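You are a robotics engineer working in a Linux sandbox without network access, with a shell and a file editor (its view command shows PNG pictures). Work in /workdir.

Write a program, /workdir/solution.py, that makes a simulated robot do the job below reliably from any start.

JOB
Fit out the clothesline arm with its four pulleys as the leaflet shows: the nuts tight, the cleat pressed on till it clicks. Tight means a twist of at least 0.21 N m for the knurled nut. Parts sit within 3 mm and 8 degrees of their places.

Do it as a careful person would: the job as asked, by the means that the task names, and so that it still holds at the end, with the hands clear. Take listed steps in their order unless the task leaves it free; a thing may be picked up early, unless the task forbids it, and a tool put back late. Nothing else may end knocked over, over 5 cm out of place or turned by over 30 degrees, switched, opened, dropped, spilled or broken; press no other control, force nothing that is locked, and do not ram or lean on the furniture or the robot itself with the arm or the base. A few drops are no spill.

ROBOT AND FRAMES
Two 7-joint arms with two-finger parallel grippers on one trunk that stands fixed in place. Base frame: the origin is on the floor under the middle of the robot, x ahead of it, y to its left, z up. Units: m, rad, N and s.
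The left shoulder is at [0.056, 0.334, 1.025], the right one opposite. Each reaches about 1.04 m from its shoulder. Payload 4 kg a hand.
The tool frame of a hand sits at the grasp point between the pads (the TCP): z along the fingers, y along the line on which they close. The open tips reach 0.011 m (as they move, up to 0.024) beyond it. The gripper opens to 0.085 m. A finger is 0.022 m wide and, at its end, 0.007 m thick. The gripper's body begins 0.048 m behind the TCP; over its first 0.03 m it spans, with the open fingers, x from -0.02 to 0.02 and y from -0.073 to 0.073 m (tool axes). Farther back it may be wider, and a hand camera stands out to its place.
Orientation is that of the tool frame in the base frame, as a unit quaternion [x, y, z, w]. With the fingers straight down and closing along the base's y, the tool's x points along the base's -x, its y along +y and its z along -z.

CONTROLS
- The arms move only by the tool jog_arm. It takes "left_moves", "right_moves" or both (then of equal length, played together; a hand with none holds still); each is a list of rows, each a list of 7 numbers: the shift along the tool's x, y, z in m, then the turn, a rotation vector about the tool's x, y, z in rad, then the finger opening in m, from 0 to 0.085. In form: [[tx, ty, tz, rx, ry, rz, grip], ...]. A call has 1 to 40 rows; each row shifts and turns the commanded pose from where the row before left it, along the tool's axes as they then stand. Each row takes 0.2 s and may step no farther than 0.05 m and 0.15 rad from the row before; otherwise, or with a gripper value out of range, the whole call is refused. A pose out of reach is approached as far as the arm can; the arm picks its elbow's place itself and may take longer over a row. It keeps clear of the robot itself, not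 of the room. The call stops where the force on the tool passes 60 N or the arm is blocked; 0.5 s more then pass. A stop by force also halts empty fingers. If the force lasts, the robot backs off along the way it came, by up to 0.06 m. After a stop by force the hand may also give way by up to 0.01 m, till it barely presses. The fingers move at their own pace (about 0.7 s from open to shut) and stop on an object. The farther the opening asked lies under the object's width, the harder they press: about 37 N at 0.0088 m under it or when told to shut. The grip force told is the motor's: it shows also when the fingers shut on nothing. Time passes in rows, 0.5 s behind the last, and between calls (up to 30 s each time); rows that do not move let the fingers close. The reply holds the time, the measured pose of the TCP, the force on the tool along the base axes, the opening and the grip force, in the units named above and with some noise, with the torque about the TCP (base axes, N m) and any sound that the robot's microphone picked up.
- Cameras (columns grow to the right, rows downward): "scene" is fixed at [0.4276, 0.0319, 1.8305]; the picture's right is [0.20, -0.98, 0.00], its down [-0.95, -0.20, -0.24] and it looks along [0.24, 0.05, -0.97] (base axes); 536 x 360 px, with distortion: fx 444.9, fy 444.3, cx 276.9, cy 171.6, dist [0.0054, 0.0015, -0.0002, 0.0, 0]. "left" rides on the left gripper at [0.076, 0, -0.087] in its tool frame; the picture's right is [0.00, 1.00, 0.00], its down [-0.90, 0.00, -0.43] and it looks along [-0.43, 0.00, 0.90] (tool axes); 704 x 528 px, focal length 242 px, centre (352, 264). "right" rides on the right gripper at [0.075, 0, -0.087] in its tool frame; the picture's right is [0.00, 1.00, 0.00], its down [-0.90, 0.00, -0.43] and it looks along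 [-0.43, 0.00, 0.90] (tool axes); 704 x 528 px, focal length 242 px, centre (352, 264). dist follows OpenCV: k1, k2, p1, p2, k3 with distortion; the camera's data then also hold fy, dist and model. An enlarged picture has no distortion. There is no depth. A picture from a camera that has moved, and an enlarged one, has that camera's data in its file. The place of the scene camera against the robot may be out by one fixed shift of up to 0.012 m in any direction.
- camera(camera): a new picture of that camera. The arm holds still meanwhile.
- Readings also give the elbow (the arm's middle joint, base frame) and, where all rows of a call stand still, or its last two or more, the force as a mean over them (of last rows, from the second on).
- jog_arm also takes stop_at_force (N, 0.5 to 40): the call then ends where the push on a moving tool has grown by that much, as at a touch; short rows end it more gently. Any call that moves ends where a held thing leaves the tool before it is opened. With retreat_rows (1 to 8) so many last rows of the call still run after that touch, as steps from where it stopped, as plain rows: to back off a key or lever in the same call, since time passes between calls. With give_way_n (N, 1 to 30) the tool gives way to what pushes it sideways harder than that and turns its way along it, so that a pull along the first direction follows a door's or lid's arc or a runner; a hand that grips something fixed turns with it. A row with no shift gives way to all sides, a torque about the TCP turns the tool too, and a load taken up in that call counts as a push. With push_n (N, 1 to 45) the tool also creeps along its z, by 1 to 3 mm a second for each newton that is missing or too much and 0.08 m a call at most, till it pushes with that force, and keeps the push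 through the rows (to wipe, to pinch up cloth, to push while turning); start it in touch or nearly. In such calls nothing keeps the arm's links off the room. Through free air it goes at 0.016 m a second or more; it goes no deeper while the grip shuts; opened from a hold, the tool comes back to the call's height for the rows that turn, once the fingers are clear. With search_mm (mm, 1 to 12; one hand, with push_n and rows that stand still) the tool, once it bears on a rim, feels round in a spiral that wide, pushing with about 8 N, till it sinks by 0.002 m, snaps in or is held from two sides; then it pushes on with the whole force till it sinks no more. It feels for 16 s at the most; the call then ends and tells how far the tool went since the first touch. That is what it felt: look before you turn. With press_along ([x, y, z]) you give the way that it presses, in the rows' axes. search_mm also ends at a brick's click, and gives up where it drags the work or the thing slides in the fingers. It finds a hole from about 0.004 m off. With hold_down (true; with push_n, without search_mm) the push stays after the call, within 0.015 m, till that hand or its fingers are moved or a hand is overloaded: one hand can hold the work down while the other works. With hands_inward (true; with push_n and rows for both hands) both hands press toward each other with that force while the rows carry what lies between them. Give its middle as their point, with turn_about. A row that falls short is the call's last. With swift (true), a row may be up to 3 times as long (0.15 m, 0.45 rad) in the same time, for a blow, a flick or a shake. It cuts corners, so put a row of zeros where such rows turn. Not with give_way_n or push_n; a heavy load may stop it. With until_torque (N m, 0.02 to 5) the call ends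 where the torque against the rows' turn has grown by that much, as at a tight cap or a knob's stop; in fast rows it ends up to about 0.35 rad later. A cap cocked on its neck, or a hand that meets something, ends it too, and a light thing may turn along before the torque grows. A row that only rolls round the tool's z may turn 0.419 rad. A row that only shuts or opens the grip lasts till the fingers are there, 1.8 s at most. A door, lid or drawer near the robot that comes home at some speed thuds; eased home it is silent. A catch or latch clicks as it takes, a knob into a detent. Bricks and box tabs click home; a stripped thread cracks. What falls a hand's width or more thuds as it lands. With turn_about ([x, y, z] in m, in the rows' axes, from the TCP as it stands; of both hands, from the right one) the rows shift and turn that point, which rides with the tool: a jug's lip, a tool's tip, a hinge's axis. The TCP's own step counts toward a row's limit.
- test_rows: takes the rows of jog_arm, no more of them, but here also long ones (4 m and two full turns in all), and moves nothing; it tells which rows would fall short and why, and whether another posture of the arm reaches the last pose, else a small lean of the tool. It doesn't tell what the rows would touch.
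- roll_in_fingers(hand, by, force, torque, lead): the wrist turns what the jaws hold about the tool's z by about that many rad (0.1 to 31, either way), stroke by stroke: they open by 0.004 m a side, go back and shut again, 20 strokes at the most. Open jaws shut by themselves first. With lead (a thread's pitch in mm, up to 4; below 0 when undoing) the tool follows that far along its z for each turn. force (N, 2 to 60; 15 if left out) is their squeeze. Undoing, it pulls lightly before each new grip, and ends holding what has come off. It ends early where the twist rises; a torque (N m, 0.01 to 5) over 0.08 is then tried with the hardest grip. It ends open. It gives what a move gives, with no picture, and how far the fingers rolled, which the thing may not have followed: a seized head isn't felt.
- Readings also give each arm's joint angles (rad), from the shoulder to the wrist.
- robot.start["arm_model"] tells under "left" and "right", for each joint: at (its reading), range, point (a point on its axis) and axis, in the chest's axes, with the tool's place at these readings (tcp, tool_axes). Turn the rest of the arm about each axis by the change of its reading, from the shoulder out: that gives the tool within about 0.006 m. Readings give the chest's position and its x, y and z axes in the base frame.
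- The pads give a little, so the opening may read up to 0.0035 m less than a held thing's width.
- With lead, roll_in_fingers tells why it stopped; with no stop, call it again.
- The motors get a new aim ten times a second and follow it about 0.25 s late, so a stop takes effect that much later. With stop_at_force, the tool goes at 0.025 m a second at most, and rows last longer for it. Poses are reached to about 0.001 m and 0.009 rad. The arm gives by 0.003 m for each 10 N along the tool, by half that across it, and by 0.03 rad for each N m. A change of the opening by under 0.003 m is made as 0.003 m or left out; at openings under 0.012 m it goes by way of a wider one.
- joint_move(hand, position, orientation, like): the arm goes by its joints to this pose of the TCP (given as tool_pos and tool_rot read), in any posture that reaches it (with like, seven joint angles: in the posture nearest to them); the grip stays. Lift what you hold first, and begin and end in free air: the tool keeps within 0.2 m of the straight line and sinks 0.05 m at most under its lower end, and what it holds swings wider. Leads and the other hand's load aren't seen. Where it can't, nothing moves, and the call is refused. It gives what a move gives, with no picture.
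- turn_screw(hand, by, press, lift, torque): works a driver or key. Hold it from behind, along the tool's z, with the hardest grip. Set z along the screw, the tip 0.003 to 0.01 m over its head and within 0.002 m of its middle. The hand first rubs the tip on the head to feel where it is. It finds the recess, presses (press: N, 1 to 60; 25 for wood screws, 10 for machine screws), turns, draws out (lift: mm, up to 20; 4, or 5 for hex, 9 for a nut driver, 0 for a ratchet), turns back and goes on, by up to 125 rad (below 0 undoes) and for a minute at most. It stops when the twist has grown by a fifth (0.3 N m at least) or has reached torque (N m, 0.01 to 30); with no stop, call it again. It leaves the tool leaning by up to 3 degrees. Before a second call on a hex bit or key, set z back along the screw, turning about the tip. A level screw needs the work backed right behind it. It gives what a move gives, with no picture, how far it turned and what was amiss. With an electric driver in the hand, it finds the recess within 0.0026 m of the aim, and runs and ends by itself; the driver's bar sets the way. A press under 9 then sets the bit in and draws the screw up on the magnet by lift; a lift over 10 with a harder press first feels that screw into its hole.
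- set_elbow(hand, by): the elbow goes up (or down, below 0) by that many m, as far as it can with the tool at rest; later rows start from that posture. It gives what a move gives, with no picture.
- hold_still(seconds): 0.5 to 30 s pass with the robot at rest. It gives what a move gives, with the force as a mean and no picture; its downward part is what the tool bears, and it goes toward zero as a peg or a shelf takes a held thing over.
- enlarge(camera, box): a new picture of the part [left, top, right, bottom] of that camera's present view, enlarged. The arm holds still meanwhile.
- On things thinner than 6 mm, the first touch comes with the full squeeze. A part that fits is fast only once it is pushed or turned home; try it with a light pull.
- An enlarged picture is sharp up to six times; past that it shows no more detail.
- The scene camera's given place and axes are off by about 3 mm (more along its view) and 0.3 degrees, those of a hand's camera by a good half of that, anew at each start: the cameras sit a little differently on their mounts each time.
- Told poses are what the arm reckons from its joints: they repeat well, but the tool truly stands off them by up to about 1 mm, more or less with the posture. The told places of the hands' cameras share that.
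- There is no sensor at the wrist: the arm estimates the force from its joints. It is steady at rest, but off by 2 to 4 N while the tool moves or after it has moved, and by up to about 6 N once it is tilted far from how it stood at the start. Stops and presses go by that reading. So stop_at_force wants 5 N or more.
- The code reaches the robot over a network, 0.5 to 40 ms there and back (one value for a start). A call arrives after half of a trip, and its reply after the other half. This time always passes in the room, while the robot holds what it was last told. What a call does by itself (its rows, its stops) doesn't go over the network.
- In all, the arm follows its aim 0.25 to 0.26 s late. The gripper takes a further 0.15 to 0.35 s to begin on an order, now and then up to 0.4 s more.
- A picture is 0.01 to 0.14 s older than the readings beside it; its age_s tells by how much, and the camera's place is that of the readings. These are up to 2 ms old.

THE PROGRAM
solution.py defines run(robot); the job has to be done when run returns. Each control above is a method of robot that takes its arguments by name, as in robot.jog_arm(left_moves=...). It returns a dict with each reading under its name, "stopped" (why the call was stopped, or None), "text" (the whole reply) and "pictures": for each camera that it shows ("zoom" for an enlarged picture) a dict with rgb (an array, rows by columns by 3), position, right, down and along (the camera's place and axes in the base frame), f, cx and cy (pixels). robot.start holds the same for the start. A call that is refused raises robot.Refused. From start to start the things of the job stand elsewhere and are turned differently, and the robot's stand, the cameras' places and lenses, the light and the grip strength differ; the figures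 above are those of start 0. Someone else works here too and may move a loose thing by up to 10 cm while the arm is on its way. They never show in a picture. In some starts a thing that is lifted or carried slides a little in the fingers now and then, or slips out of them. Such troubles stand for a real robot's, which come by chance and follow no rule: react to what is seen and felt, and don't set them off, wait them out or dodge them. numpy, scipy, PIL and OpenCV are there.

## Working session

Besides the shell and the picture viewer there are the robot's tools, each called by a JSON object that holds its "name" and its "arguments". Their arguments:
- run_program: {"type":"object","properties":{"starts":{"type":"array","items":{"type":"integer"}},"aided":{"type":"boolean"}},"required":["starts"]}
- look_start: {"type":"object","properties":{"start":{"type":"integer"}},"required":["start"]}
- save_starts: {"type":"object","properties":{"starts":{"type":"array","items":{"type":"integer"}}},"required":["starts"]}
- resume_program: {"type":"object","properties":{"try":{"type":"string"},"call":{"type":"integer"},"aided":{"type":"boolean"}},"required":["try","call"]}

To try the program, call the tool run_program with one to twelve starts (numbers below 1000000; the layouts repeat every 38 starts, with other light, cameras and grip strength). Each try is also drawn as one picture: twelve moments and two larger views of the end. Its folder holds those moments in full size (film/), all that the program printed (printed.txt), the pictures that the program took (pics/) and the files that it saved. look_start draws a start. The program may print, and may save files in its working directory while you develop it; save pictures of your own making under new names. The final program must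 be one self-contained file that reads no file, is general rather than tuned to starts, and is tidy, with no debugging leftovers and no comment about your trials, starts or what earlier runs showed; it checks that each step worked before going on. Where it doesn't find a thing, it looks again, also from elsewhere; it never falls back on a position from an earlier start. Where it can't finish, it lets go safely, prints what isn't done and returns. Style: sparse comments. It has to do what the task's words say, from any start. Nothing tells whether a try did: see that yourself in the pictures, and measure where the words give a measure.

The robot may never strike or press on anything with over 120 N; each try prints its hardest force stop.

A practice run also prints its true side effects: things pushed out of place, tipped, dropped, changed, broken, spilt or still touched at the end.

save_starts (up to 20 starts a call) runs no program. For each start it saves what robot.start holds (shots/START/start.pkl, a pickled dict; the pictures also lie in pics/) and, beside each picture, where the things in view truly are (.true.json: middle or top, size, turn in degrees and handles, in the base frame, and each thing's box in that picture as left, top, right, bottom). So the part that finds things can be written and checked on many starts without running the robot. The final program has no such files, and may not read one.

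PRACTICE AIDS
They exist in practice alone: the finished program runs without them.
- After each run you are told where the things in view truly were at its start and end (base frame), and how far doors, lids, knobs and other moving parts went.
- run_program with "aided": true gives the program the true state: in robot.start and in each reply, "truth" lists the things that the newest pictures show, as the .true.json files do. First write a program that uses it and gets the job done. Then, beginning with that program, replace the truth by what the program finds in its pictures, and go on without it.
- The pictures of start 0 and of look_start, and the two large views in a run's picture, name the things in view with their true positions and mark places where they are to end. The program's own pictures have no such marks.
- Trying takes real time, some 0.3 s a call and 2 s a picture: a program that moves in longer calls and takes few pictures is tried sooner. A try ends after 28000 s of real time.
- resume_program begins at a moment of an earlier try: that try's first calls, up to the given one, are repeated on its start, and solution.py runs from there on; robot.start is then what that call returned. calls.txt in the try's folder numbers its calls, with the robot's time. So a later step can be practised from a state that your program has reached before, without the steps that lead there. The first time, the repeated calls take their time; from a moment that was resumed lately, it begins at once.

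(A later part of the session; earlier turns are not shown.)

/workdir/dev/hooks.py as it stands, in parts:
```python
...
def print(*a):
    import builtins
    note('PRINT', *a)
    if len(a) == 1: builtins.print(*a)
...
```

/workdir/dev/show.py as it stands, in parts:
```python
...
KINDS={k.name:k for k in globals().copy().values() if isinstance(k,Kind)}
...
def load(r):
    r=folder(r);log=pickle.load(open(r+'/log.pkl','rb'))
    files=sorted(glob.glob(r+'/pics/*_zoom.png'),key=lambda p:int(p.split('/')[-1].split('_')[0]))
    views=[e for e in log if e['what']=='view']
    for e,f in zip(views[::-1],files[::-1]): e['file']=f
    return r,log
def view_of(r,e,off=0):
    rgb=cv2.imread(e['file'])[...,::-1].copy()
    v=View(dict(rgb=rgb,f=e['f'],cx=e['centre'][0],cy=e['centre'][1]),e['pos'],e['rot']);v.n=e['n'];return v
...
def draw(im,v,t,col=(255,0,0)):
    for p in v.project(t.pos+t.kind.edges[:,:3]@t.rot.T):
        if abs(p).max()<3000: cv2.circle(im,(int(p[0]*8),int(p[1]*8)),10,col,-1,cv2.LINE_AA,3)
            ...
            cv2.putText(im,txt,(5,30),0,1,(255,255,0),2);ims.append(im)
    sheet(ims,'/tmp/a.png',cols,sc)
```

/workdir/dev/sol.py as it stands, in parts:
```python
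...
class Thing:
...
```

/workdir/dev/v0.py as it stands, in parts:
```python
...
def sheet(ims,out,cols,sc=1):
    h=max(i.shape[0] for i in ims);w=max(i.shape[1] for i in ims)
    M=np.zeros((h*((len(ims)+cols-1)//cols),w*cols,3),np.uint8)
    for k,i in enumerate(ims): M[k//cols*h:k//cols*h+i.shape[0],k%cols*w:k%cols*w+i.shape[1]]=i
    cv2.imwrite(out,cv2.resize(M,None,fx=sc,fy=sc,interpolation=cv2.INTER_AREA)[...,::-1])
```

```bash
cd /workdir/runs && sed -n '/FIT.*cleat/,$p' 018_start14/notes.txt | grep -v -E "CHECK_HOLD|TRUTH" | cut -c1-235 | tail -48; echo;  sed -n '/FIT.*cleat/,$p' 018_start10/notes.txt | grep -E "stop_at|PRINT" | cut -c1-330; grep -h "62\|force stop" 018_start14/notes.txt | grep -i "60 N\|passed\|limit" | cut -c1-300 | head
```

```text
  held cleat [-3.27  0.03 14.62] [-0.    0.03 -0.06] s0.85 w18.8
  #446 jog_ r n1 t921.0 r2404 p[637.7 -30.7 808.9] w18.8 F[-1.3  0.1 -1.1] T[ 0.06 -0.05  0.04] q6 1.07 q7 -0.63   ['stops so far: 1, the hardest at 62 N']
  #447 jog_ r n8 t922.5 r2411 p[637.  -31.4 803.8] w18.8 F[-1.2  1.8  0.8] T[-0.22 -0.01 -0.01] q6 1.06 q7 -0.63 {'stop_at_force': 6} stopped in row 5 (right hand): the force on the tool changed by as much as was asked; the  ['stops so
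PRINT cleat 4 gap 7.511261477987086 entry 10.000000000000009 [-0.42 -0.32  7.51]
  #448 jog_ r n6 t924.1 r2416 p[563.1 -36.  846. ] w18.8 F[ 0.   0.5 -1.6] T[ 0.04 -0.01 -0.14] q6 0.97 q7 -0.71   ['stops so far: 1, the hardest at 62 N']
    @449 fit peg [635.31 -31.25 768.  ] yaw -86.7 tilt 0.0 s0.76 d[-0.   -0.14  0.  ] from s0.75
    @450 fit cleat [560.73 -35.83 831.21] yaw 3.7 tilt 0.1 s0.84 d[-0.04 -0.04 -0.  ] from s0.85
  held cleat [-3.31  0.06 14.61] [-0.    0.03 -0.06] s0.84 w18.8
  #451 jog_ r n6 t925.9 r2422 p[637.7 -31.  809.4] w18.8 F[-2.2  2.1  1.5] T[-0.24 -0.39 -0.02] q6 1.06 q7 -0.62   ['stops so far: 1, the hardest at 62 N']
    @452 fit cleat [635.34 -30.78 794.54] yaw 3.8 tilt 0.2 s0.83 d[-0.02  0.05 -0.06] from s0.84
  held cleat [-3.33  0.02 14.67] [-0.    0.03 -0.06] s0.83 w18.8
  #453 jog_ r n1 t926.7 r2424 p[637.7 -31.6 808.7] w18.8 F[-1.2  2.1  1.9] T[-0.25 -0.2  -0.04] q6 1.06 q7 -0.62   ['stops so far: 1, the hardest at 62 N']
  #454 jog_ r n8 t928.4 r2432 p[637.5 -31.7 803.7] w18.8 F[-0.8  2.4  0.5] T[-0.23 -0.08 -0.02] q6 1.05 q7 -0.63 {'stop_at_force': 6} stopped in row 6 (right hand): the force on the tool changed by as much as was asked; the  ['stops so
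PRINT cleat 4 gap 7.3502993646429315 entry 10.000000000000009 [-0.22 -0.22  7.35]
  #455 jog_ r n12 t930.8 r2448 p[638.9 -30.8 801.3] w18.8 F[-1.4  1.1  0.4] T[-0.04 -0.26  0.11] q6 1.06 q7 -0.62 {'stop_at_force': 24} stopped in row 9 (right hand): the force on the tool changed by as much as was asked; the  ['stops 
  #456 jog_ r n13 t933.7 r2467 p[639.2 -30.9 798.7] w18.8 F[-1.6  1.   1.4] T[ 0.01 -0.25  0.08] q6 1.04 q7 -0.62 {'stop_at_force': 32} stopped in row 12 (right hand): the force on the tool changed by as much as was asked; the ['stops 
  #457 jog_ r n1 t934.8 r2470 p[638.3 -30.9 798.8] w26.0 F[-0.7  0.4  0. ] T[ 0.1  -0.15  0.1 ] q6 1.05 q7 -0.62   ['stops so far: 1, the hardest at 62 N']
  #458 jog_ r n2 t935.7 r2471 p[638.1 -31.6 833.8] w26.0 F[-0.2  0.5 -0.7] T[ 0.03 -0.12 -0.04] q6 1.12 q7 -0.61   ['stops so far: 1, the hardest at 62 N']
SIGHT_PART [458]  cleat 4
    @459 fit cleat [635.   -30.65 781.12] yaw 3.1 tilt 1.7 s0.93 d[-0.31  0.6  -0.38] from s0.00
    @459 fit cleat [635.13 -30.65 781.44] yaw 3.1 tilt 1.5 s0.93 d[-0.18  0.6  -2.56] from s0.00
    @459 fit cleat [635.26 -30.65 781.76] yaw 3.1 tilt 1.3 s0.92 d[-0.05  0.61 -4.74] from s0.00
    @459 fit cleat [635.39 -30.65 782.09] yaw 3.1 tilt 1.2 s0.92 d[ 0.08  0.61 -6.91] from s0.00
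    @459 fit cleat [635.   -30.81 783.65] yaw 2.8 tilt 1.5 s0.68 d[-0.31  0.44 -7.85] from s0.00
    @459 fit cleat [635.23 -30.78 784.22] yaw 2.9 tilt 2.0 s0.67 d[-0.08  0.47 -9.78] from s0.00
    @459 fit cleat [635.35 -30.8  784.95] yaw 2.9 tilt 2.8 s0.60 d[  0.04   0.45 -11.55] from s0.00
  -> cleat [635.13 -30.65 781.44] yaw 3.1 tilt 1.5 s0.93 [-0.    0.03  0.05]
PRINT above -0.062321534220144414 gap 2.350299364642927 clicks 0
PUSH_HOME [459]  cleat 4 0.002350299364642927
  #460 jog_ r n1 t937.1 r2473 p[638.2 -31.6 833.6] w0.0 F[-0.1  0.5 -0.8] T[ 0.03 -0.11 -0.04] q6 1.12 q7 -0.61   ['stops so far: 1, the hardest at 62 N']
  #461 jog_ r n5 t938.6 r2475 p[635.  -31.3 813.5] w0.0 F[0.7 1.7 1.3] T[-0.12  0.14  0.09] q6 1.21 q7 -0.20   ['stops so far: 1, the hardest at 62 N']
  #462 jog_ r n15 t941.8 r2492 p[635.1 -31.6 806.2] w0.0 F[-1.2  0.9  4.8] T[-0.16  0.    0.19] q6 1.19 q7 -0.20 {'stop_at_force': 36} stopped in row 13 (right hand): the force on the tool changed by as much as was asked; the ['heard: 
  #463 jog_ r n2 t942.7 r2495 p[635.  -31.5 832.8] w0.0 F[1.  2.3 0.9] T[-0.12  0.13  0.06] q6 1.24 q7 -0.19   ['stops so far: 1, the hardest at 62 N']
  #464 jog_ r n16 t947.2 r2500 p[ 381.4 -499.3  979.3] w0.0 F[-0.5  1.5  0.8] T[-0.05 -0.15 -0.01] q6 1.08 q7 0.40   ['stops so far: 1, the hardest at 62 N']
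  #465 jog_ l n14 t950.6 r2504 p[585.1   0.5 842.1] w41.3 F[-0.8 -0.3 -0.8] T[-0.13  0.02 -0.09] q6 0.72 q7 0.27   ['stops so far: 1, the hardest at 62 N']
SIGHT_PART [465]  cleat 4
    @466 fit cleat [635.81 -31.38 777.71] yaw 3.2 tilt 1.4 s0.60 d[ 0.49 -0.13 -3.79] from s0.00
    @466 fit cleat [635.58 -31.27 779.29] yaw 3.1 tilt 0.8 s0.61 d[ 0.27 -0.02 -4.71] from s0.00
    @466 fit cleat [635.48 -31.23 780.23] yaw 3.0 tilt 0.5 s0.60 d[ 0.17  0.02 -6.27] from s0.00
    @466 fit cleat [635.35 -31.17 781.42] yaw 3.0 tilt 0.3 s0.63 d[ 0.04  0.09 -7.58] from s0.00
    @466 fit cleat [635.29 -31.15 782.27] yaw 2.9 tilt 0.6 s0.57 d[-0.02  0.1  -9.23] from s0.00
    @466 fit cleat [635.2  -31.11 783.27] yaw 2.9 tilt 0.9 s0.57 d[ -0.11   0.15 -10.73] from s0.00
    @466 fit cleat [635.13 -31.08 784.23] yaw 2.9 tilt 1.2 s0.57 d[ -0.18   0.17 -12.27] from s0.00
  -> cleat [635.35 -31.17 781.42] yaw 3.0 tilt 0.3 s0.63 [0.01 0.   0.05]
PRINT above -0.07727680389202352 gap 0.4636479149833228 clicks 1
FREE_HANDS [466] 
  #467 jog_ l n4 t952.3 r2507 p[584.5   0.7 912.8] w41.3 F[ 0.  -1.3 -0.5] T[ 0.01 -0.07 -0.08] q6 0.89 q7 0.23   ['stops so far: 1, the hardest at 62 N']
cpu 25.110198305999997

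  #377 jog_ l n5 t813.8 r2028 p[ 454.9 -238.9  776.3] w31.2 F[-0.3 -1.3  0.5] T[ 0.21  0.02 -0.17] q6 1.18 q7 0.57 {'stop_at_force': 8}  
  #386 jog_ l n8 t823.1 r2052 p[529.5 -82.4 800.1] w18.9 F[ 0.7 -0.1 -0.6] T[0.14 0.12 0.01] q6 0.97 q7 -0.52 {'stop_at_force': 6} stopped in row 5 (left hand): the force on the tool changed by as much as was asked; the c 
PRINT cleat 4 gap 6.699351566445744 entry 10.000000000000009 [-0.43  0.45  6.7 ]
  #387 jog_ l n11 t825.3 r2063 p[530.  -82.7 799.6] w18.9 F[ 0.4  0.  -1. ] T[0.15 0.16 0.06] q6 0.98 q7 -0.53 {'stop_at_force': 24} stopped in row 8 (left hand): the force on the tool changed by as much as was asked; the c 
  #388 jog_ l n14 t828.5 r2083 p[529.2 -81.9 790.2] w18.9 F[-1.9  0.9  1.3] T[-0.01 -0.06  0.01] q6 0.94 q7 -0.53 {'stop_at_force': 32} stopped in row 14 (left hand): the force on the tool changed by as much as was asked; the  ['heard: snap']
PRINT above 0.28702573792471764 gap -3.200648433554276 clicks 1
  #146 jog_ l n1 t192.6 r406 p[618.1 261.  799. ] w15.9 F[-1.5  0.5  5.7] T[-0.04  0.04 -0.08] q6 0.92 q7 0.14 {'stop_at_force': 40} stopped in row 1 (left hand): the force on the tool passed its limit at 62 N (the readings ['stops so far: 1, the hardest at 62 N']
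```

```bash
cd /workdir && ls shots | tr '\n' ' '; python3 - <<'E'
import glob,cv2,numpy as np
ims=[]
for s in (3,10,15,14,9,6):
    f=sorted(glob.glob(f'/workdir/shots/{s}/pics/*scene.png'))[0]
    ims.append(cv2.imread(f))
cv2.imwrite('/tmp/b.png',np.vstack([np.hstack(ims[:2]),np.hstack(ims[2:4]),np.hstack(ims[4:])]))
E
```

```text
0 1 10 11 12 13 14 15 16 17 18 19 2 3 4 5 6 7 8 9 
```

View /tmp/b.png

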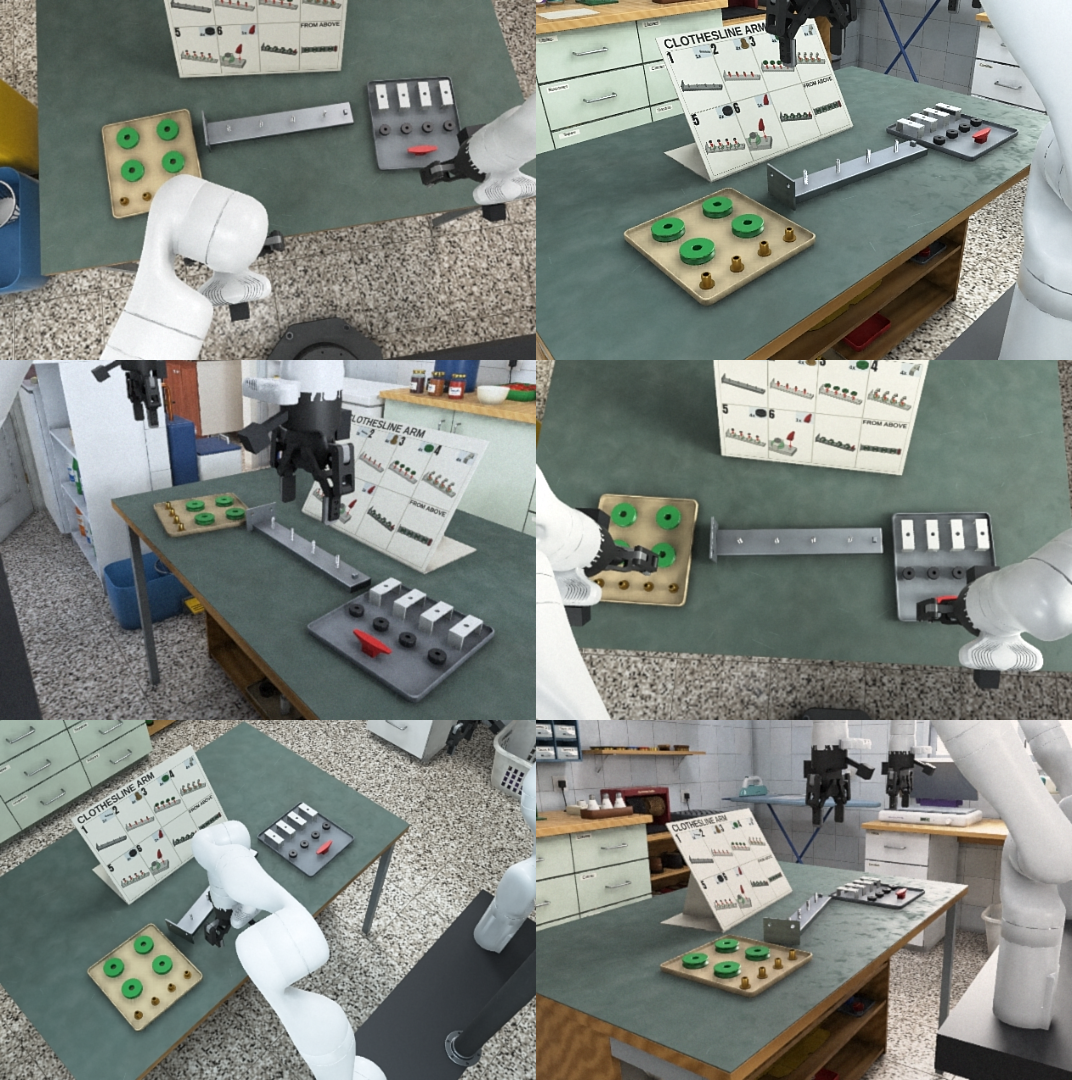

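```bash
cd /workdir/runs && sed -n '/FIT.*cleat/,$p' 018_start14/notes.txt | grep -v -E "CHECK_HOLD|TRUTH" | cut -c1-175 | head -34; echo; sed -n '/PUSH_HOME \[130\]/,/#148/p' 018_start14/notes.txt | grep -v " fit " | cut -c1-170; grep -c "" 018_start*/notes.txt; for f in 018_start*/notes.txt 012_*/notes.txt; do echo $f $(awk '/CHECK_HOLD/{n=0;c=1;next} /fit /{if(c)n++;next} {if(c&&n>1)printf "%s ",$2; c=0}' $f); done
```

```text
FIT [420] cleat 4
TAKE [420] right cleat [ 511.  -193.   767.5] yaw 92.0 tilt 0.0 s0.76 lean 0.00 cross False take 1.61 put 0.06 cost 3.9
  #421 jog_ r n8 t898.4 r2340 p[ 513.7 -263.4  833.1] w31.2 F[-0.4  1.9 -0.5] T[-0.11 -0.11  0.03] q6 0.93 q7 0.84   ['stops so far: 1, the hardest at 62 N']
    @422 fit cleat [ 510.49 -193.38  767.44] yaw 94.0 tilt 0.0 s0.67 d[-0.01  0.62 -0.06] from s0.75
  #423 jog_ r n3 t899.7 r2342 p[ 510.5 -192.6  797.8] w31.2 F[-0.2  1.  -0.9] T[-0.1  -0.09  0.12] q6 0.88 q7 0.71   ['stops so far: 1, the hardest at 62 N']
  #424 jog_ r n5 t901.2 r2344 p[ 510.5 -193.8  777.5] w31.2 F[-0.4  1.7 -0.9] T[-0.19  0.03  0.07] q6 0.83 q7 0.69 {'stop_at_force': 8}  ['stops so far: 1, the hardest at 62 N
  #425 jog_ r n1 t902.4 r2345 p[ 510.5 -193.6  777.4] w18.8 F[-0.6  1.2 -0.4] T[-0.08 -0.08  0.05] q6 0.84 q7 0.68   ['stops so far: 1, the hardest at 62 N']
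    @426 fit cleat [ 510.39 -193.88  766.84] yaw 93.9 tilt 0.0 s0.90 d[-0.11 -0.5  -0.66] from s0.76
  held cleat [-0.2  -0.14 10.56] [-0.   -0.    0.01] s0.90 w18.8
MOUNT [426] right cleat [ 510.49 -193.38  767.5 ] yaw 94.0 tilt 0.0 s0.76 lean 0.00 cross False take 1.61 put 0.06 cost 3.9 4
  #427 jog_ r n17 t906.4 r2355 p[560.4 -36.7 841.6] w18.8 F[ 0.   1.8 -0.7] T[-0.16  0.    0.11] q6 1.09 q7 -0.70   ['stops so far: 1, the hardest at 62 N']
    @428 fit peg [635.02 -31.02 768.  ] yaw -86.7 tilt 0.0 s0.76 d[ 0.   -0.14  0.  ] from s0.74
    @429 fit cleat [560.03 -36.65 831.  ] yaw 4.0 tilt 0.1 s0.72 d[-0.07 -0.08 -0.04] from s0.90
    @429 fit cleat [557.21 -36.95 827.26] yaw 3.7 tilt 4.3 s0.84 d[-2.9  -0.37 -3.78] from s0.90
    @429 fit cleat [556.87 -36.97 826.76] yaw 3.7 tilt 4.4 s0.82 d[-3.24 -0.4  -1.79] from s0.90
    @429 fit cleat [557.66 -36.83 826.17] yaw 4.0 tilt 6.4 s0.76 d[-2.45 -0.25  0.12] from s0.90
    @429 fit cleat [556.18 -37.02 825.73] yaw 3.7 tilt 4.9 s0.83 d[-3.93 -0.44  2.18] from s0.90
    @429 fit cleat [555.87 -37.04 825.27] yaw 3.7 tilt 5.1 s0.83 d[-4.24 -0.47  4.23] from s0.90
  held cleat [-3.09  0.05 14.36] [-0.    0.03 -0.06] s0.84 w18.8
  #430 jog_ r n6 t908.6 r2361 p[636.6 -30.9 809.7] w18.8 F[ 0.1  1.3 -0.1] T[-0.12  0.03  0.16] q6 1.07 q7 -0.62   ['stops so far: 1, the hardest at 62 N']
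    @431 fit cleat [634.38 -30.75 795.07] yaw 3.8 tilt 0.2 s0.88 d[-0.03  0.01 -0.1 ] from s0.84
  held cleat [-3.12  0.03 14.46] [-0.    0.03 -0.06] s0.88 w18.8
  #432 jog_ r n1 t909.4 r2364 p[637.3 -31.4 808.6] w18.8 F[ 0.6  0.9 -0.1] T[-0.07  0.08  0.1 ] q6 1.07 q7 -0.63   ['stops so far: 1, the hardest at 62 N']
  #433 jog_ r n8 t910.9 r2371 p[637.6 -31.3 803.8] w18.8 F[-0.4  0.6  1.4] T[-0.03 -0.02  0.03] q6 1.06 q7 -0.63 {'stop_at_force': 6} stopped in row 5 (right hand): the force 
PRINT cleat 4 gap 7.672834481557755 entry 10.000000000000009 [ 0.37 -0.07  7.67]
  #434 jog_ r n6 t912.6 r2376 p[562.  -36.3 845.9] w18.8 F[-0.3  1.3 -0.3] T[-0.08  0.04  0.07] q6 0.96 q7 -0.71   ['stops so far: 1, the hardest at 62 N']
    @435 fit peg [635.46 -30.82 768.  ] yaw -86.8 tilt 0.0 s0.76 d[-0.06 -0.05  0.  ] from s0.74
    @436 fit cleat [559.79 -36.08 831.24] yaw 3.6 tilt 0.3 s0.84 d[-0.05 -0.03 -0.02] from s0.88
  held cleat [-3.17  0.06 14.48] [-0.    0.03 -0.06] s0.84 w18.8
  #437 jog_ r n6 t914.4 r2381 p[637.7 -31.4 809.2] w18.8 F[-1.   1.6  0.7] T[-0.22 -0.18  0.04] q6 1.06 q7 -0.62   ['stops so far: 1, the hardest at 62 N']
    @438 fit cleat [635.41 -31.14 794.47] yaw 3.7 tilt 0.2 s0.84 d[-0.02  0.04 -0.08] from s0.84
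  held cleat [-3.19  0.02 14.57] [-0.    0.03 -0.06] s0.84 w18.8
  #439 jog_ r n1 t915.2 r2383 p[637.9 -31.2 809.3] w18.8 F[-1.3  1.5  0.9] T[-0.22 -0.23  0.06] q6 1.06 q7 -0.62   ['stops so far: 1, the hardest at 62 N']
  #440 jog_ r n8 t916.8 r2391 p[637.7 -31.2 803.9] w18.8 F[-1.3  2.2  1.4] T[-0.39 -0.2   0.02] q6 1.05 q7 -0.62 {'stop_at_force': 6} stopped in row 5 (right hand): the force 

PUSH_HOME [130]  pulley 0 0.003669729599848015
  #131 jog_ l n1 t178.1 r333 p[556.7 267.8 841.7] w16.4 F[ 0.2 -1.3  0.9] T[ 0.11 -0.01 -0.02] q6 0.45 q7 0.21   
  #132 jog_ l n4 t179.6 r335 p[617.1 260.3 807.9] w16.4 F[-0.1 -0.2  1.9] T[-0.01 -0.01 -0.14] q6 0.93 q7 0.14   
  #133 jog_ l n16 t182.9 r348 p[617.6 260.1 800.9] w7.6 F[-0.9 -0.4  6.6] T[-0.25  0.03  0.  ] q6 0.92 q7 0.14 {'stop_at_force': 36} stopped in row 14 (left hand): the fo
  #134 jog_ l n7 t184.0 r354 p[617.4 261.1 798.9] w15.9 F[0.3 0.  3.7] T[ 0.04 -0.07  0.  ] q6 0.91 q7 0.14 {'stop_at_force': 40} stopped in row 2 (left hand): the held t
  #135 jog_ l n1 t184.7 r357 p[617.3 261.1 798.9] w15.9 F[-0.8  0.1  7.3] T[ 0.06 -0.01  0.01] q6 0.91 q7 0.15 {'stop_at_force': 40}  
  #136 jog_ l n1 t185.4 r361 p[617.4 261.1 798.9] w15.9 F[-2.7  0.5 12.2] T[0.05 0.03 0.01] q6 0.91 q7 0.15 {'stop_at_force': 40}  
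  #137 jog_ l n1 t186.1 r365 p[617.4 261.1 798.9] w15.9 F[-4.5  0.8 17.2] T[0.05 0.09 0.  ] q6 0.91 q7 0.15 {'stop_at_force': 40}  
  #138 jog_ l n1 t186.8 r369 p[617.4 261.1 798.9] w15.9 F[-6.3  1.1 22.2] T[0.05 0.16 0.  ] q6 0.91 q7 0.15 {'stop_at_force': 40}  
  #139 jog_ l n1 t187.5 r373 p[617.5 261.1 798.8] w15.9 F[-8.   1.4 27. ] T[ 0.02  0.23 -0.03] q6 0.91 q7 0.15 {'stop_at_force': 40}  
  #140 jog_ l n1 t188.2 r377 p[617.5 261.1 798.8] w16.4 F[-9.8  1.6 31.8] T[ 0.04  0.31 -0.05] q6 0.91 q7 0.15 {'stop_at_force': 40}  
  #141 jog_ l n1 t188.9 r381 p[617.6 261.  798.8] w16.4 F[-11.9   1.8  37.2] T[0.06 0.37 0.01] q6 0.91 q7 0.14 {'stop_at_force': 40}  
  #142 jog_ l n1 t189.7 r386 p[617.6 261.  798.8] w16.4 F[-13.6   2.1  42. ] T[ 0.1   0.44 -0.02] q6 0.91 q7 0.14 {'stop_at_force': 40}  
  #143 jog_ l n1 t190.4 r391 p[617.6 260.9 798.7] w16.8 F[-15.5   2.3  47. ] T[ 0.11  0.48 -0.01] q6 0.91 q7 0.14 {'stop_at_force': 40}  
  #144 jog_ l n1 t191.1 r396 p[617.6 260.8 798.7] w16.8 F[-17.4   2.6  51.9] T[0.13 0.54 0.01] q6 0.91 q7 0.14 {'stop_at_force': 40}  
  #145 jog_ l n1 t191.8 r400 p[617.7 260.8 798.7] w16.8 F[-19.2   2.8  56.7] T[0.15 0.59 0.01] q6 0.91 q7 0.14 {'stop_at_force': 40}  
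  #146 jog_ l n1 t192.6 r406 p[618.1 261.  799. ] w15.9 F[-1.5  0.5  5.7] T[-0.04  0.04 -0.08] q6 0.92 q7 0.14 {'stop_at_force': 40} stopped in row 1 (left hand): the for
  #147 jog_ l n2 t193.5 r409 p[618.6 260.9 831.8] w15.9 F[ 1.9 -0.5  1.2] T[ 0.12  0.31 -0.11] q6 0.98 q7 0.13   ['stops so far: 1, the hardest at 62 N']
  #148 jog_ l n5 t195.1 r410 p[558.1 267.8 842.4] w15.9 F[ 1.5 -0.7  2.3] T[0.18 0.31 0.01] q6 0.46 q7 0.18   ['stops so far: 1, the hardest at 62 N']
018_start0/notes.txt:316
018_start1/notes.txt:353
018_start10/notes.txt:797
018_start14/notes.txt:912
018_start15/notes.txt:322
018_start3/notes.txt:764
018_start6/notes.txt:287
018_start9/notes.txt:300
018_start0/notes.txt bush
018_start1/notes.txt
018_start10/notes.txt bush bush cleat
018_start14/notes.txt guard cleat
018_start15/notes.txt
018_start3/notes.txt guard guard guard guard guard
018_start6/notes.txt
018_start9/notes.txt
012_start0/notes.txt pulley
012_start15/notes.txt
012_start3/notes.txt
012_start7/notes.txt guard guard
```

```bash
cd /workdir/runs && for f in 018_start0 018_start10 018_start14 012_start0 012_start7; do echo == $f; awk '/CHECK_HOLD/{n=0;c=1;buf="";next} /fit /{if(c){n++;if(n<4)buf=buf "\n" $0};next} {if(c&&n>1)print buf "\n" $0; c=0}' $f/notes.txt | cut -c1-120; done; cd ../dev; cat > t12.py <<'E'
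from show import *
ims=[]
for a in sys.argv[3:]:
    run,ns=a.split(':'); r,log=load(run)
    for n in ns.split(','):
        e=[e for e in log if e['what']=='view' and e['n']==int(n)][0]
        v=view_of(r,e); im=v.rgb.copy()
        F=[f for f in log if f['what']=='fit' and f['n']==e['n']]
        if F: f=F[0]; draw(im,v,Thing(KINDS[f['kind']],f['pos0'],f['rot0']),(0,120,255))
        cv2.putText(im,run[-4:]+' '+n,(5,30),0,1,(255,255,0),2); ims.append(im)
sheet(ims,'/tmp/a.png',int(sys.argv[1]),float(sys.argv[2]))
E
python3 t12.py 3 0.62 018_start14:426,429,431 018_start3:259,261,274,276,281,304
```

```text
== 018_start0

    @111 fit bush [602.63  79.16 828.11] yaw 65.2 tilt 0.1 s0.98 d[-0.35  0.17  1.06] from s0.98
    @111 fit bush [602.83  79.05 828.53] yaw 65.2 tilt 0.4 s0.99 d[-0.15  0.06  1.48] from s0.98
    @111 fit bush [602.09  78.79 824.29] yaw 65.1 tilt 5.7 s0.46 d[-0.89 -0.2  -0.26] from s0.98
  held bush [-1.07  0.61  8.81] [-1.58 -0.01 -0.09] s0.99 w13.3
== 018_start10

    @51 fit bush [468.91 448.29 763.05] yaw 0.0 tilt 0.0 s0.25 d[-0.01 -0.01  0.01] from s0.27
    @51 fit bush [467.52 448.43 760.04] yaw -0.2 tilt 7.3 s0.59 d[-1.39  0.13 -3.  ] from s0.27
    @51 fit bush [469.09 449.03 761.19] yaw -0.0 tilt 0.6 s0.99 d[0.18 0.73 0.65] from s0.27
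  held bush [-0.2  -0.56 11.01] [ 0.26  0.01 -0.  ] s1.00 w13.5

    @68 fit bush [470.19 394.27 763.11] yaw 0.0 tilt 0.0 s0.28 d[-0.02  0.02  0.03] from s0.27
    @68 fit bush [468.91 394.66 760.22] yaw -0.1 tilt 6.9 s0.62 d[-1.29  0.41 -2.86] from s0.27
    @68 fit bush [470.46 395.   761.31] yaw -0.0 tilt 0.7 s0.97 d[0.26 0.75 0.73] from s0.27
  held bush [-1.29 -0.61 11.59] [ 0.14  0.01 -0.  ] s0.98 w14.1

    @382 fit cleat [456.43 -72.58 830.72] yaw 172.7 tilt 0.1 s0.75 d[-0.06  0.11 -0.02] from s0.90
    @382 fit cleat [454.98 -72.36 829.83] yaw 172.7 tilt 1.4 s0.79 d[-1.5   0.33 -0.92] from s0.90
    @382 fit cleat [455.09 -72.4  828.54] yaw 172.7 tilt 1.2 s0.85 d[-1.4   0.29  0.3 ] from s0.90
  held cleat [-0.41 -0.69 11.85] [ 3.14  0.01 -0.07] s0.85 w18.9
== 018_start14

    @263 fit guard [631.61  25.59 835.67] yaw 93.6 tilt 0.2 s0.68 d[ 0.04 -0.04 -0.02] from s0.86
    @263 fit guard [631.51  26.15 836.64] yaw 93.6 tilt 2.1 s0.81 d[-0.05  0.52  0.95] from s0.86
    @263 fit guard [631.59  25.37 835.32] yaw 93.6 tilt 1.0 s0.77 d[ 0.03 -0.26  2.14] from s0.86
  held guard [-0.59 -0.1   1.59] [ 0.    0.   -0.12] s0.81 w65.2

    @429 fit cleat [560.03 -36.65 831.  ] yaw 4.0 tilt 0.1 s0.72 d[-0.07 -0.08 -0.04] from s0.90
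    @429 fit cleat [557.21 -36.95 827.26] yaw 3.7 tilt 4.3 s0.84 d[-2.9  -0.37 -3.78] from s0.90
    @429 fit cleat [556.87 -36.97 826.76] yaw 3.7 tilt 4.4 s0.82 d[-3.24 -0.4  -1.79] from s0.90
  held cleat [-3.09  0.05 14.36] [-0.    0.03 -0.06] s0.84 w18.8
== 012_start0

    @211 fit pulley [604.05  80.84 823.11] yaw -35.4 tilt 0.2 s0.42 d[ 0.07 -0.14 -0.21] from s0.91
    @211 fit pulley [604.37  80.62 822.94] yaw -35.5 tilt 6.8 s0.84 d[ 0.39 -0.36 -0.38] from s0.91
    @211 fit pulley [604.22  80.69 822.67] yaw -35.5 tilt 6.9 s0.84 d[ 0.23 -0.29  1.85] from s0.91
  held pulley [-1.44 -0.02  8.7 ] [ 0.18 -0.01 -0.22] s0.86 w52.8
== 012_start7

    @199 fit guard [ 599.47 -160.49  772.4 ] yaw 90.0 tilt 0.0 s0.85 d[-0.1  -0.27 -0.54] from s0.19
    @199 fit guard [ 599.45 -160.26  771.85] yaw 89.5 tilt 1.3 s0.87 d[-0.12 -0.05 -1.09] from s0.19
    @199 fit guard [ 599.46 -159.93  771.15] yaw 89.5 tilt 1.8 s0.88 d[-0.11  0.29  0.71] from s0.19
  held guard [-2.26  0.15  5.36] [-3.14 -0.02 -0.28] s0.88 w65.2

    @202 fit guard [564.07 287.49 837.13] yaw 100.2 tilt 0.2 s0.55 d[-0.03  0.03 -0.  ] from s0.88
    @202 fit guard [563.96 287.66 837.13] yaw 100.5 tilt 2.2 s0.81 d[-0.15  0.2  -0.01] from s0.88
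    @202 fit guard [563.83 288.25 835.75] yaw 100.5 tilt 1.0 s0.79 d[-0.27  0.8   1.12] from s0.88
  held guard [-2.48  0.25  5.3 ] [-3.14 -0.01 -0.24] s0.81 w65.2
```

View /tmp/a.png

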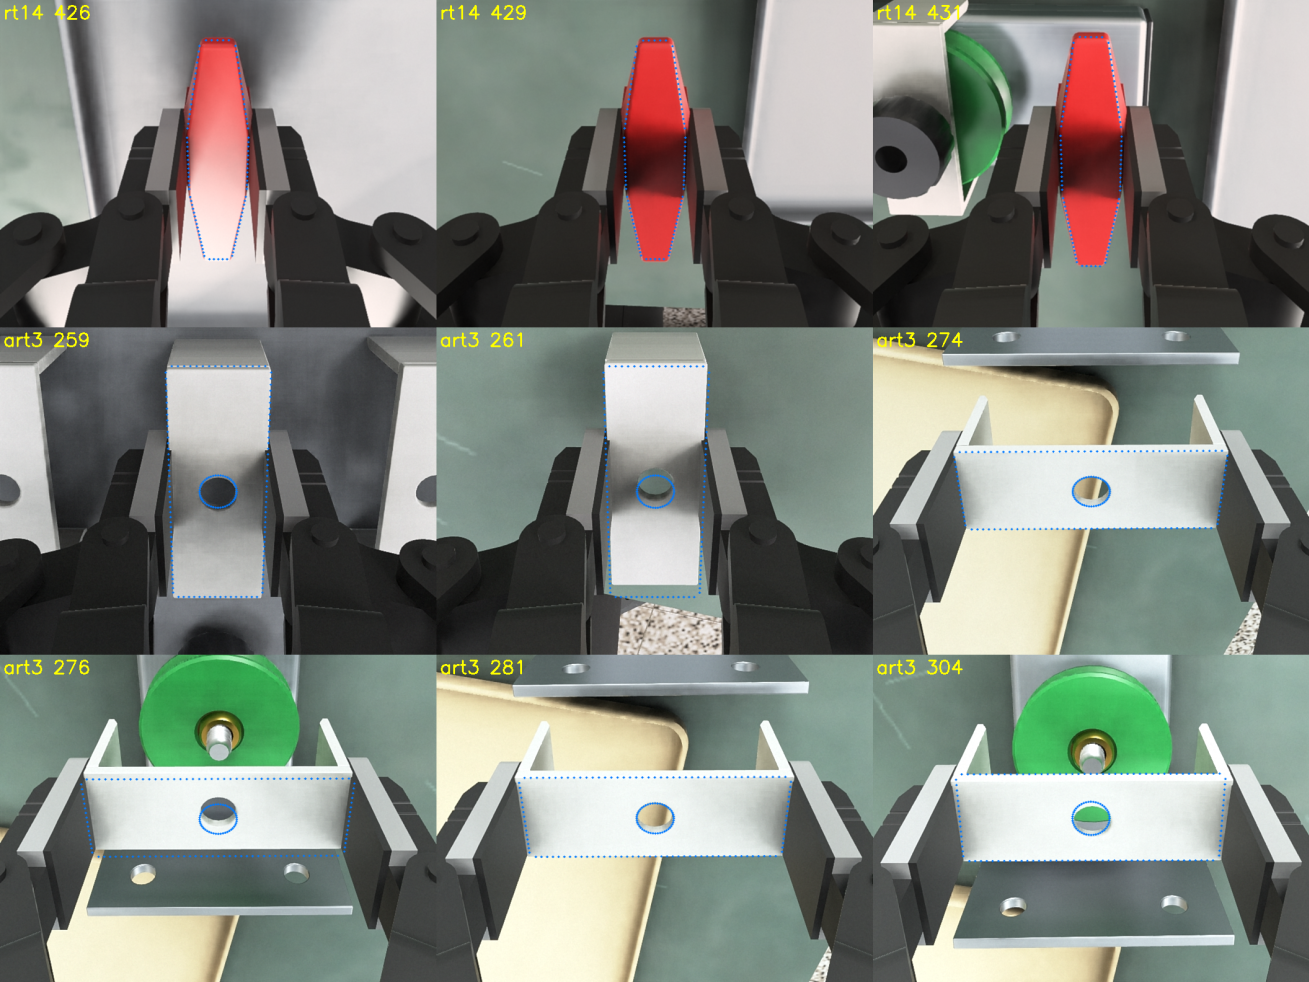

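```bash
cd /workdir/runs && sed -n '/FIT.*cleat/,$p' 012_start7/notes.txt | grep -E "stop_at|PRINT|held|peg" | cut -c1-200; grep -l "snap" */notes.txt */printed.txt 2>/dev/null; python3 - <<'E'
import json,glob
for f in glob.glob('/workdir/shots/3/pics/*.true.json')+glob.glob('/workdir/shots/10/pics/*right*.true.json'):
    d=json.load(open(f))
    T=d if isinstance(d,list) else d.get('things',d)
    for t in T:
        if 'cleat' in str(t.get('name')) or 'arm' in str(t.get('name')): print(f[-22:],t)
E
cd ../dev;  python3 show.py 018_start14 3 0.6 428 459 466
```

```text
  #369 jog_ r n5 t808.9 r2021 p[ 456.7 -238.7  777.1] w31.2 F[-0.3  2.1  0.8] T[-0.49 -0.13  0.02] q6 0.65 q7 0.72 {'stop_at_force': 8}  
  held cleat [-0.61 -0.22 10.52] [-0.  0.  0.] s0.84 w18.8
    @373 fit peg [628.04 -73.74 768.  ] yaw -80.0 tilt 0.0 s0.68 d[ 0.05 -0.    0.  ] from s0.86
  held cleat [-0.77 -0.15 10.26] [-0.01  0.    0.  ] s0.82 w18.8
  held cleat [-0.83 -0.16 10.25] [-0.01  0.    0.  ] s0.80 w18.8
  #378 jog_ r n7 t818.5 r2049 p[629.4 -73.5 792.8] w18.8 F[-0.7  0.3  0.7] T[-0.31 -0.07  0.02] q6 1.08 q7 -0.41 {'stop_at_force': 6} stopped in row 7 (right hand): the force on the tool changed by as
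PRINT cleat 4 gap 1.050772206169892 entry 10.000000000000009 [0.49 0.3  1.05]
  #379 jog_ r n4 t819.8 r2057 p[629.3 -73.4 792.5] w18.8 F[-4.4 -1.4 13.1] T[-0.34  0.05  0.03] q6 1.07 q7 -0.41 {'stop_at_force': 20}  
  #380 jog_ r n5 t821.3 r2068 p[629.1 -73.5 791.4] w18.8 F[-10.9  -4.2  27.9] T[-0.44  0.08  0.13] q6 1.07 q7 -0.41 {'stop_at_force': 28}  ['heard: snap']
PRINT above 0.000436418830507157 clicks 1
011_start7/notes.txt
012_start7/notes.txt
018_start10/notes.txt
018_start14/notes.txt
cs/000_scene.true.json {'name': 'clothesline arm', 'centre': [0.755, 0.056, 0.77], 'size': [0.37, 0.09, 0.06], 'yaw': -90.0, 'tilt': 0, 'foot_top_z': [0.74, 0.8], 'box': [201, 102, 354, 153]}
cs/000_right.true.json {'name': 'clothesline arm', 'centre': [0.755, 0.056, 0.77], 'size': [0.37, 0.09, 0.06], 'yaw': -90.0, 'tilt': 0, 'foot_top_z': [0.74, 0.8], 'box': [395, 314, 622, 373]}
ics/000_left.true.json {'name': 'clothesline arm', 'centre': [0.755, 0.056, 0.77], 'size': [0.37, 0.09, 0.06], 'yaw': -90.0, 'tilt': 0, 'foot_top_z': [0.74, 0.8], 'box': [256, 327, 381, 378]}
cs/000_right.true.json {'name': 'clothesline arm', 'centre': [0.557, 0.084, 0.77], 'size': [0.37, 0.09, 0.06], 'yaw': -98.0, 'tilt': 0, 'foot_top_z': [0.74, 0.8], 'box': [403, 195, 674, 279]}
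```

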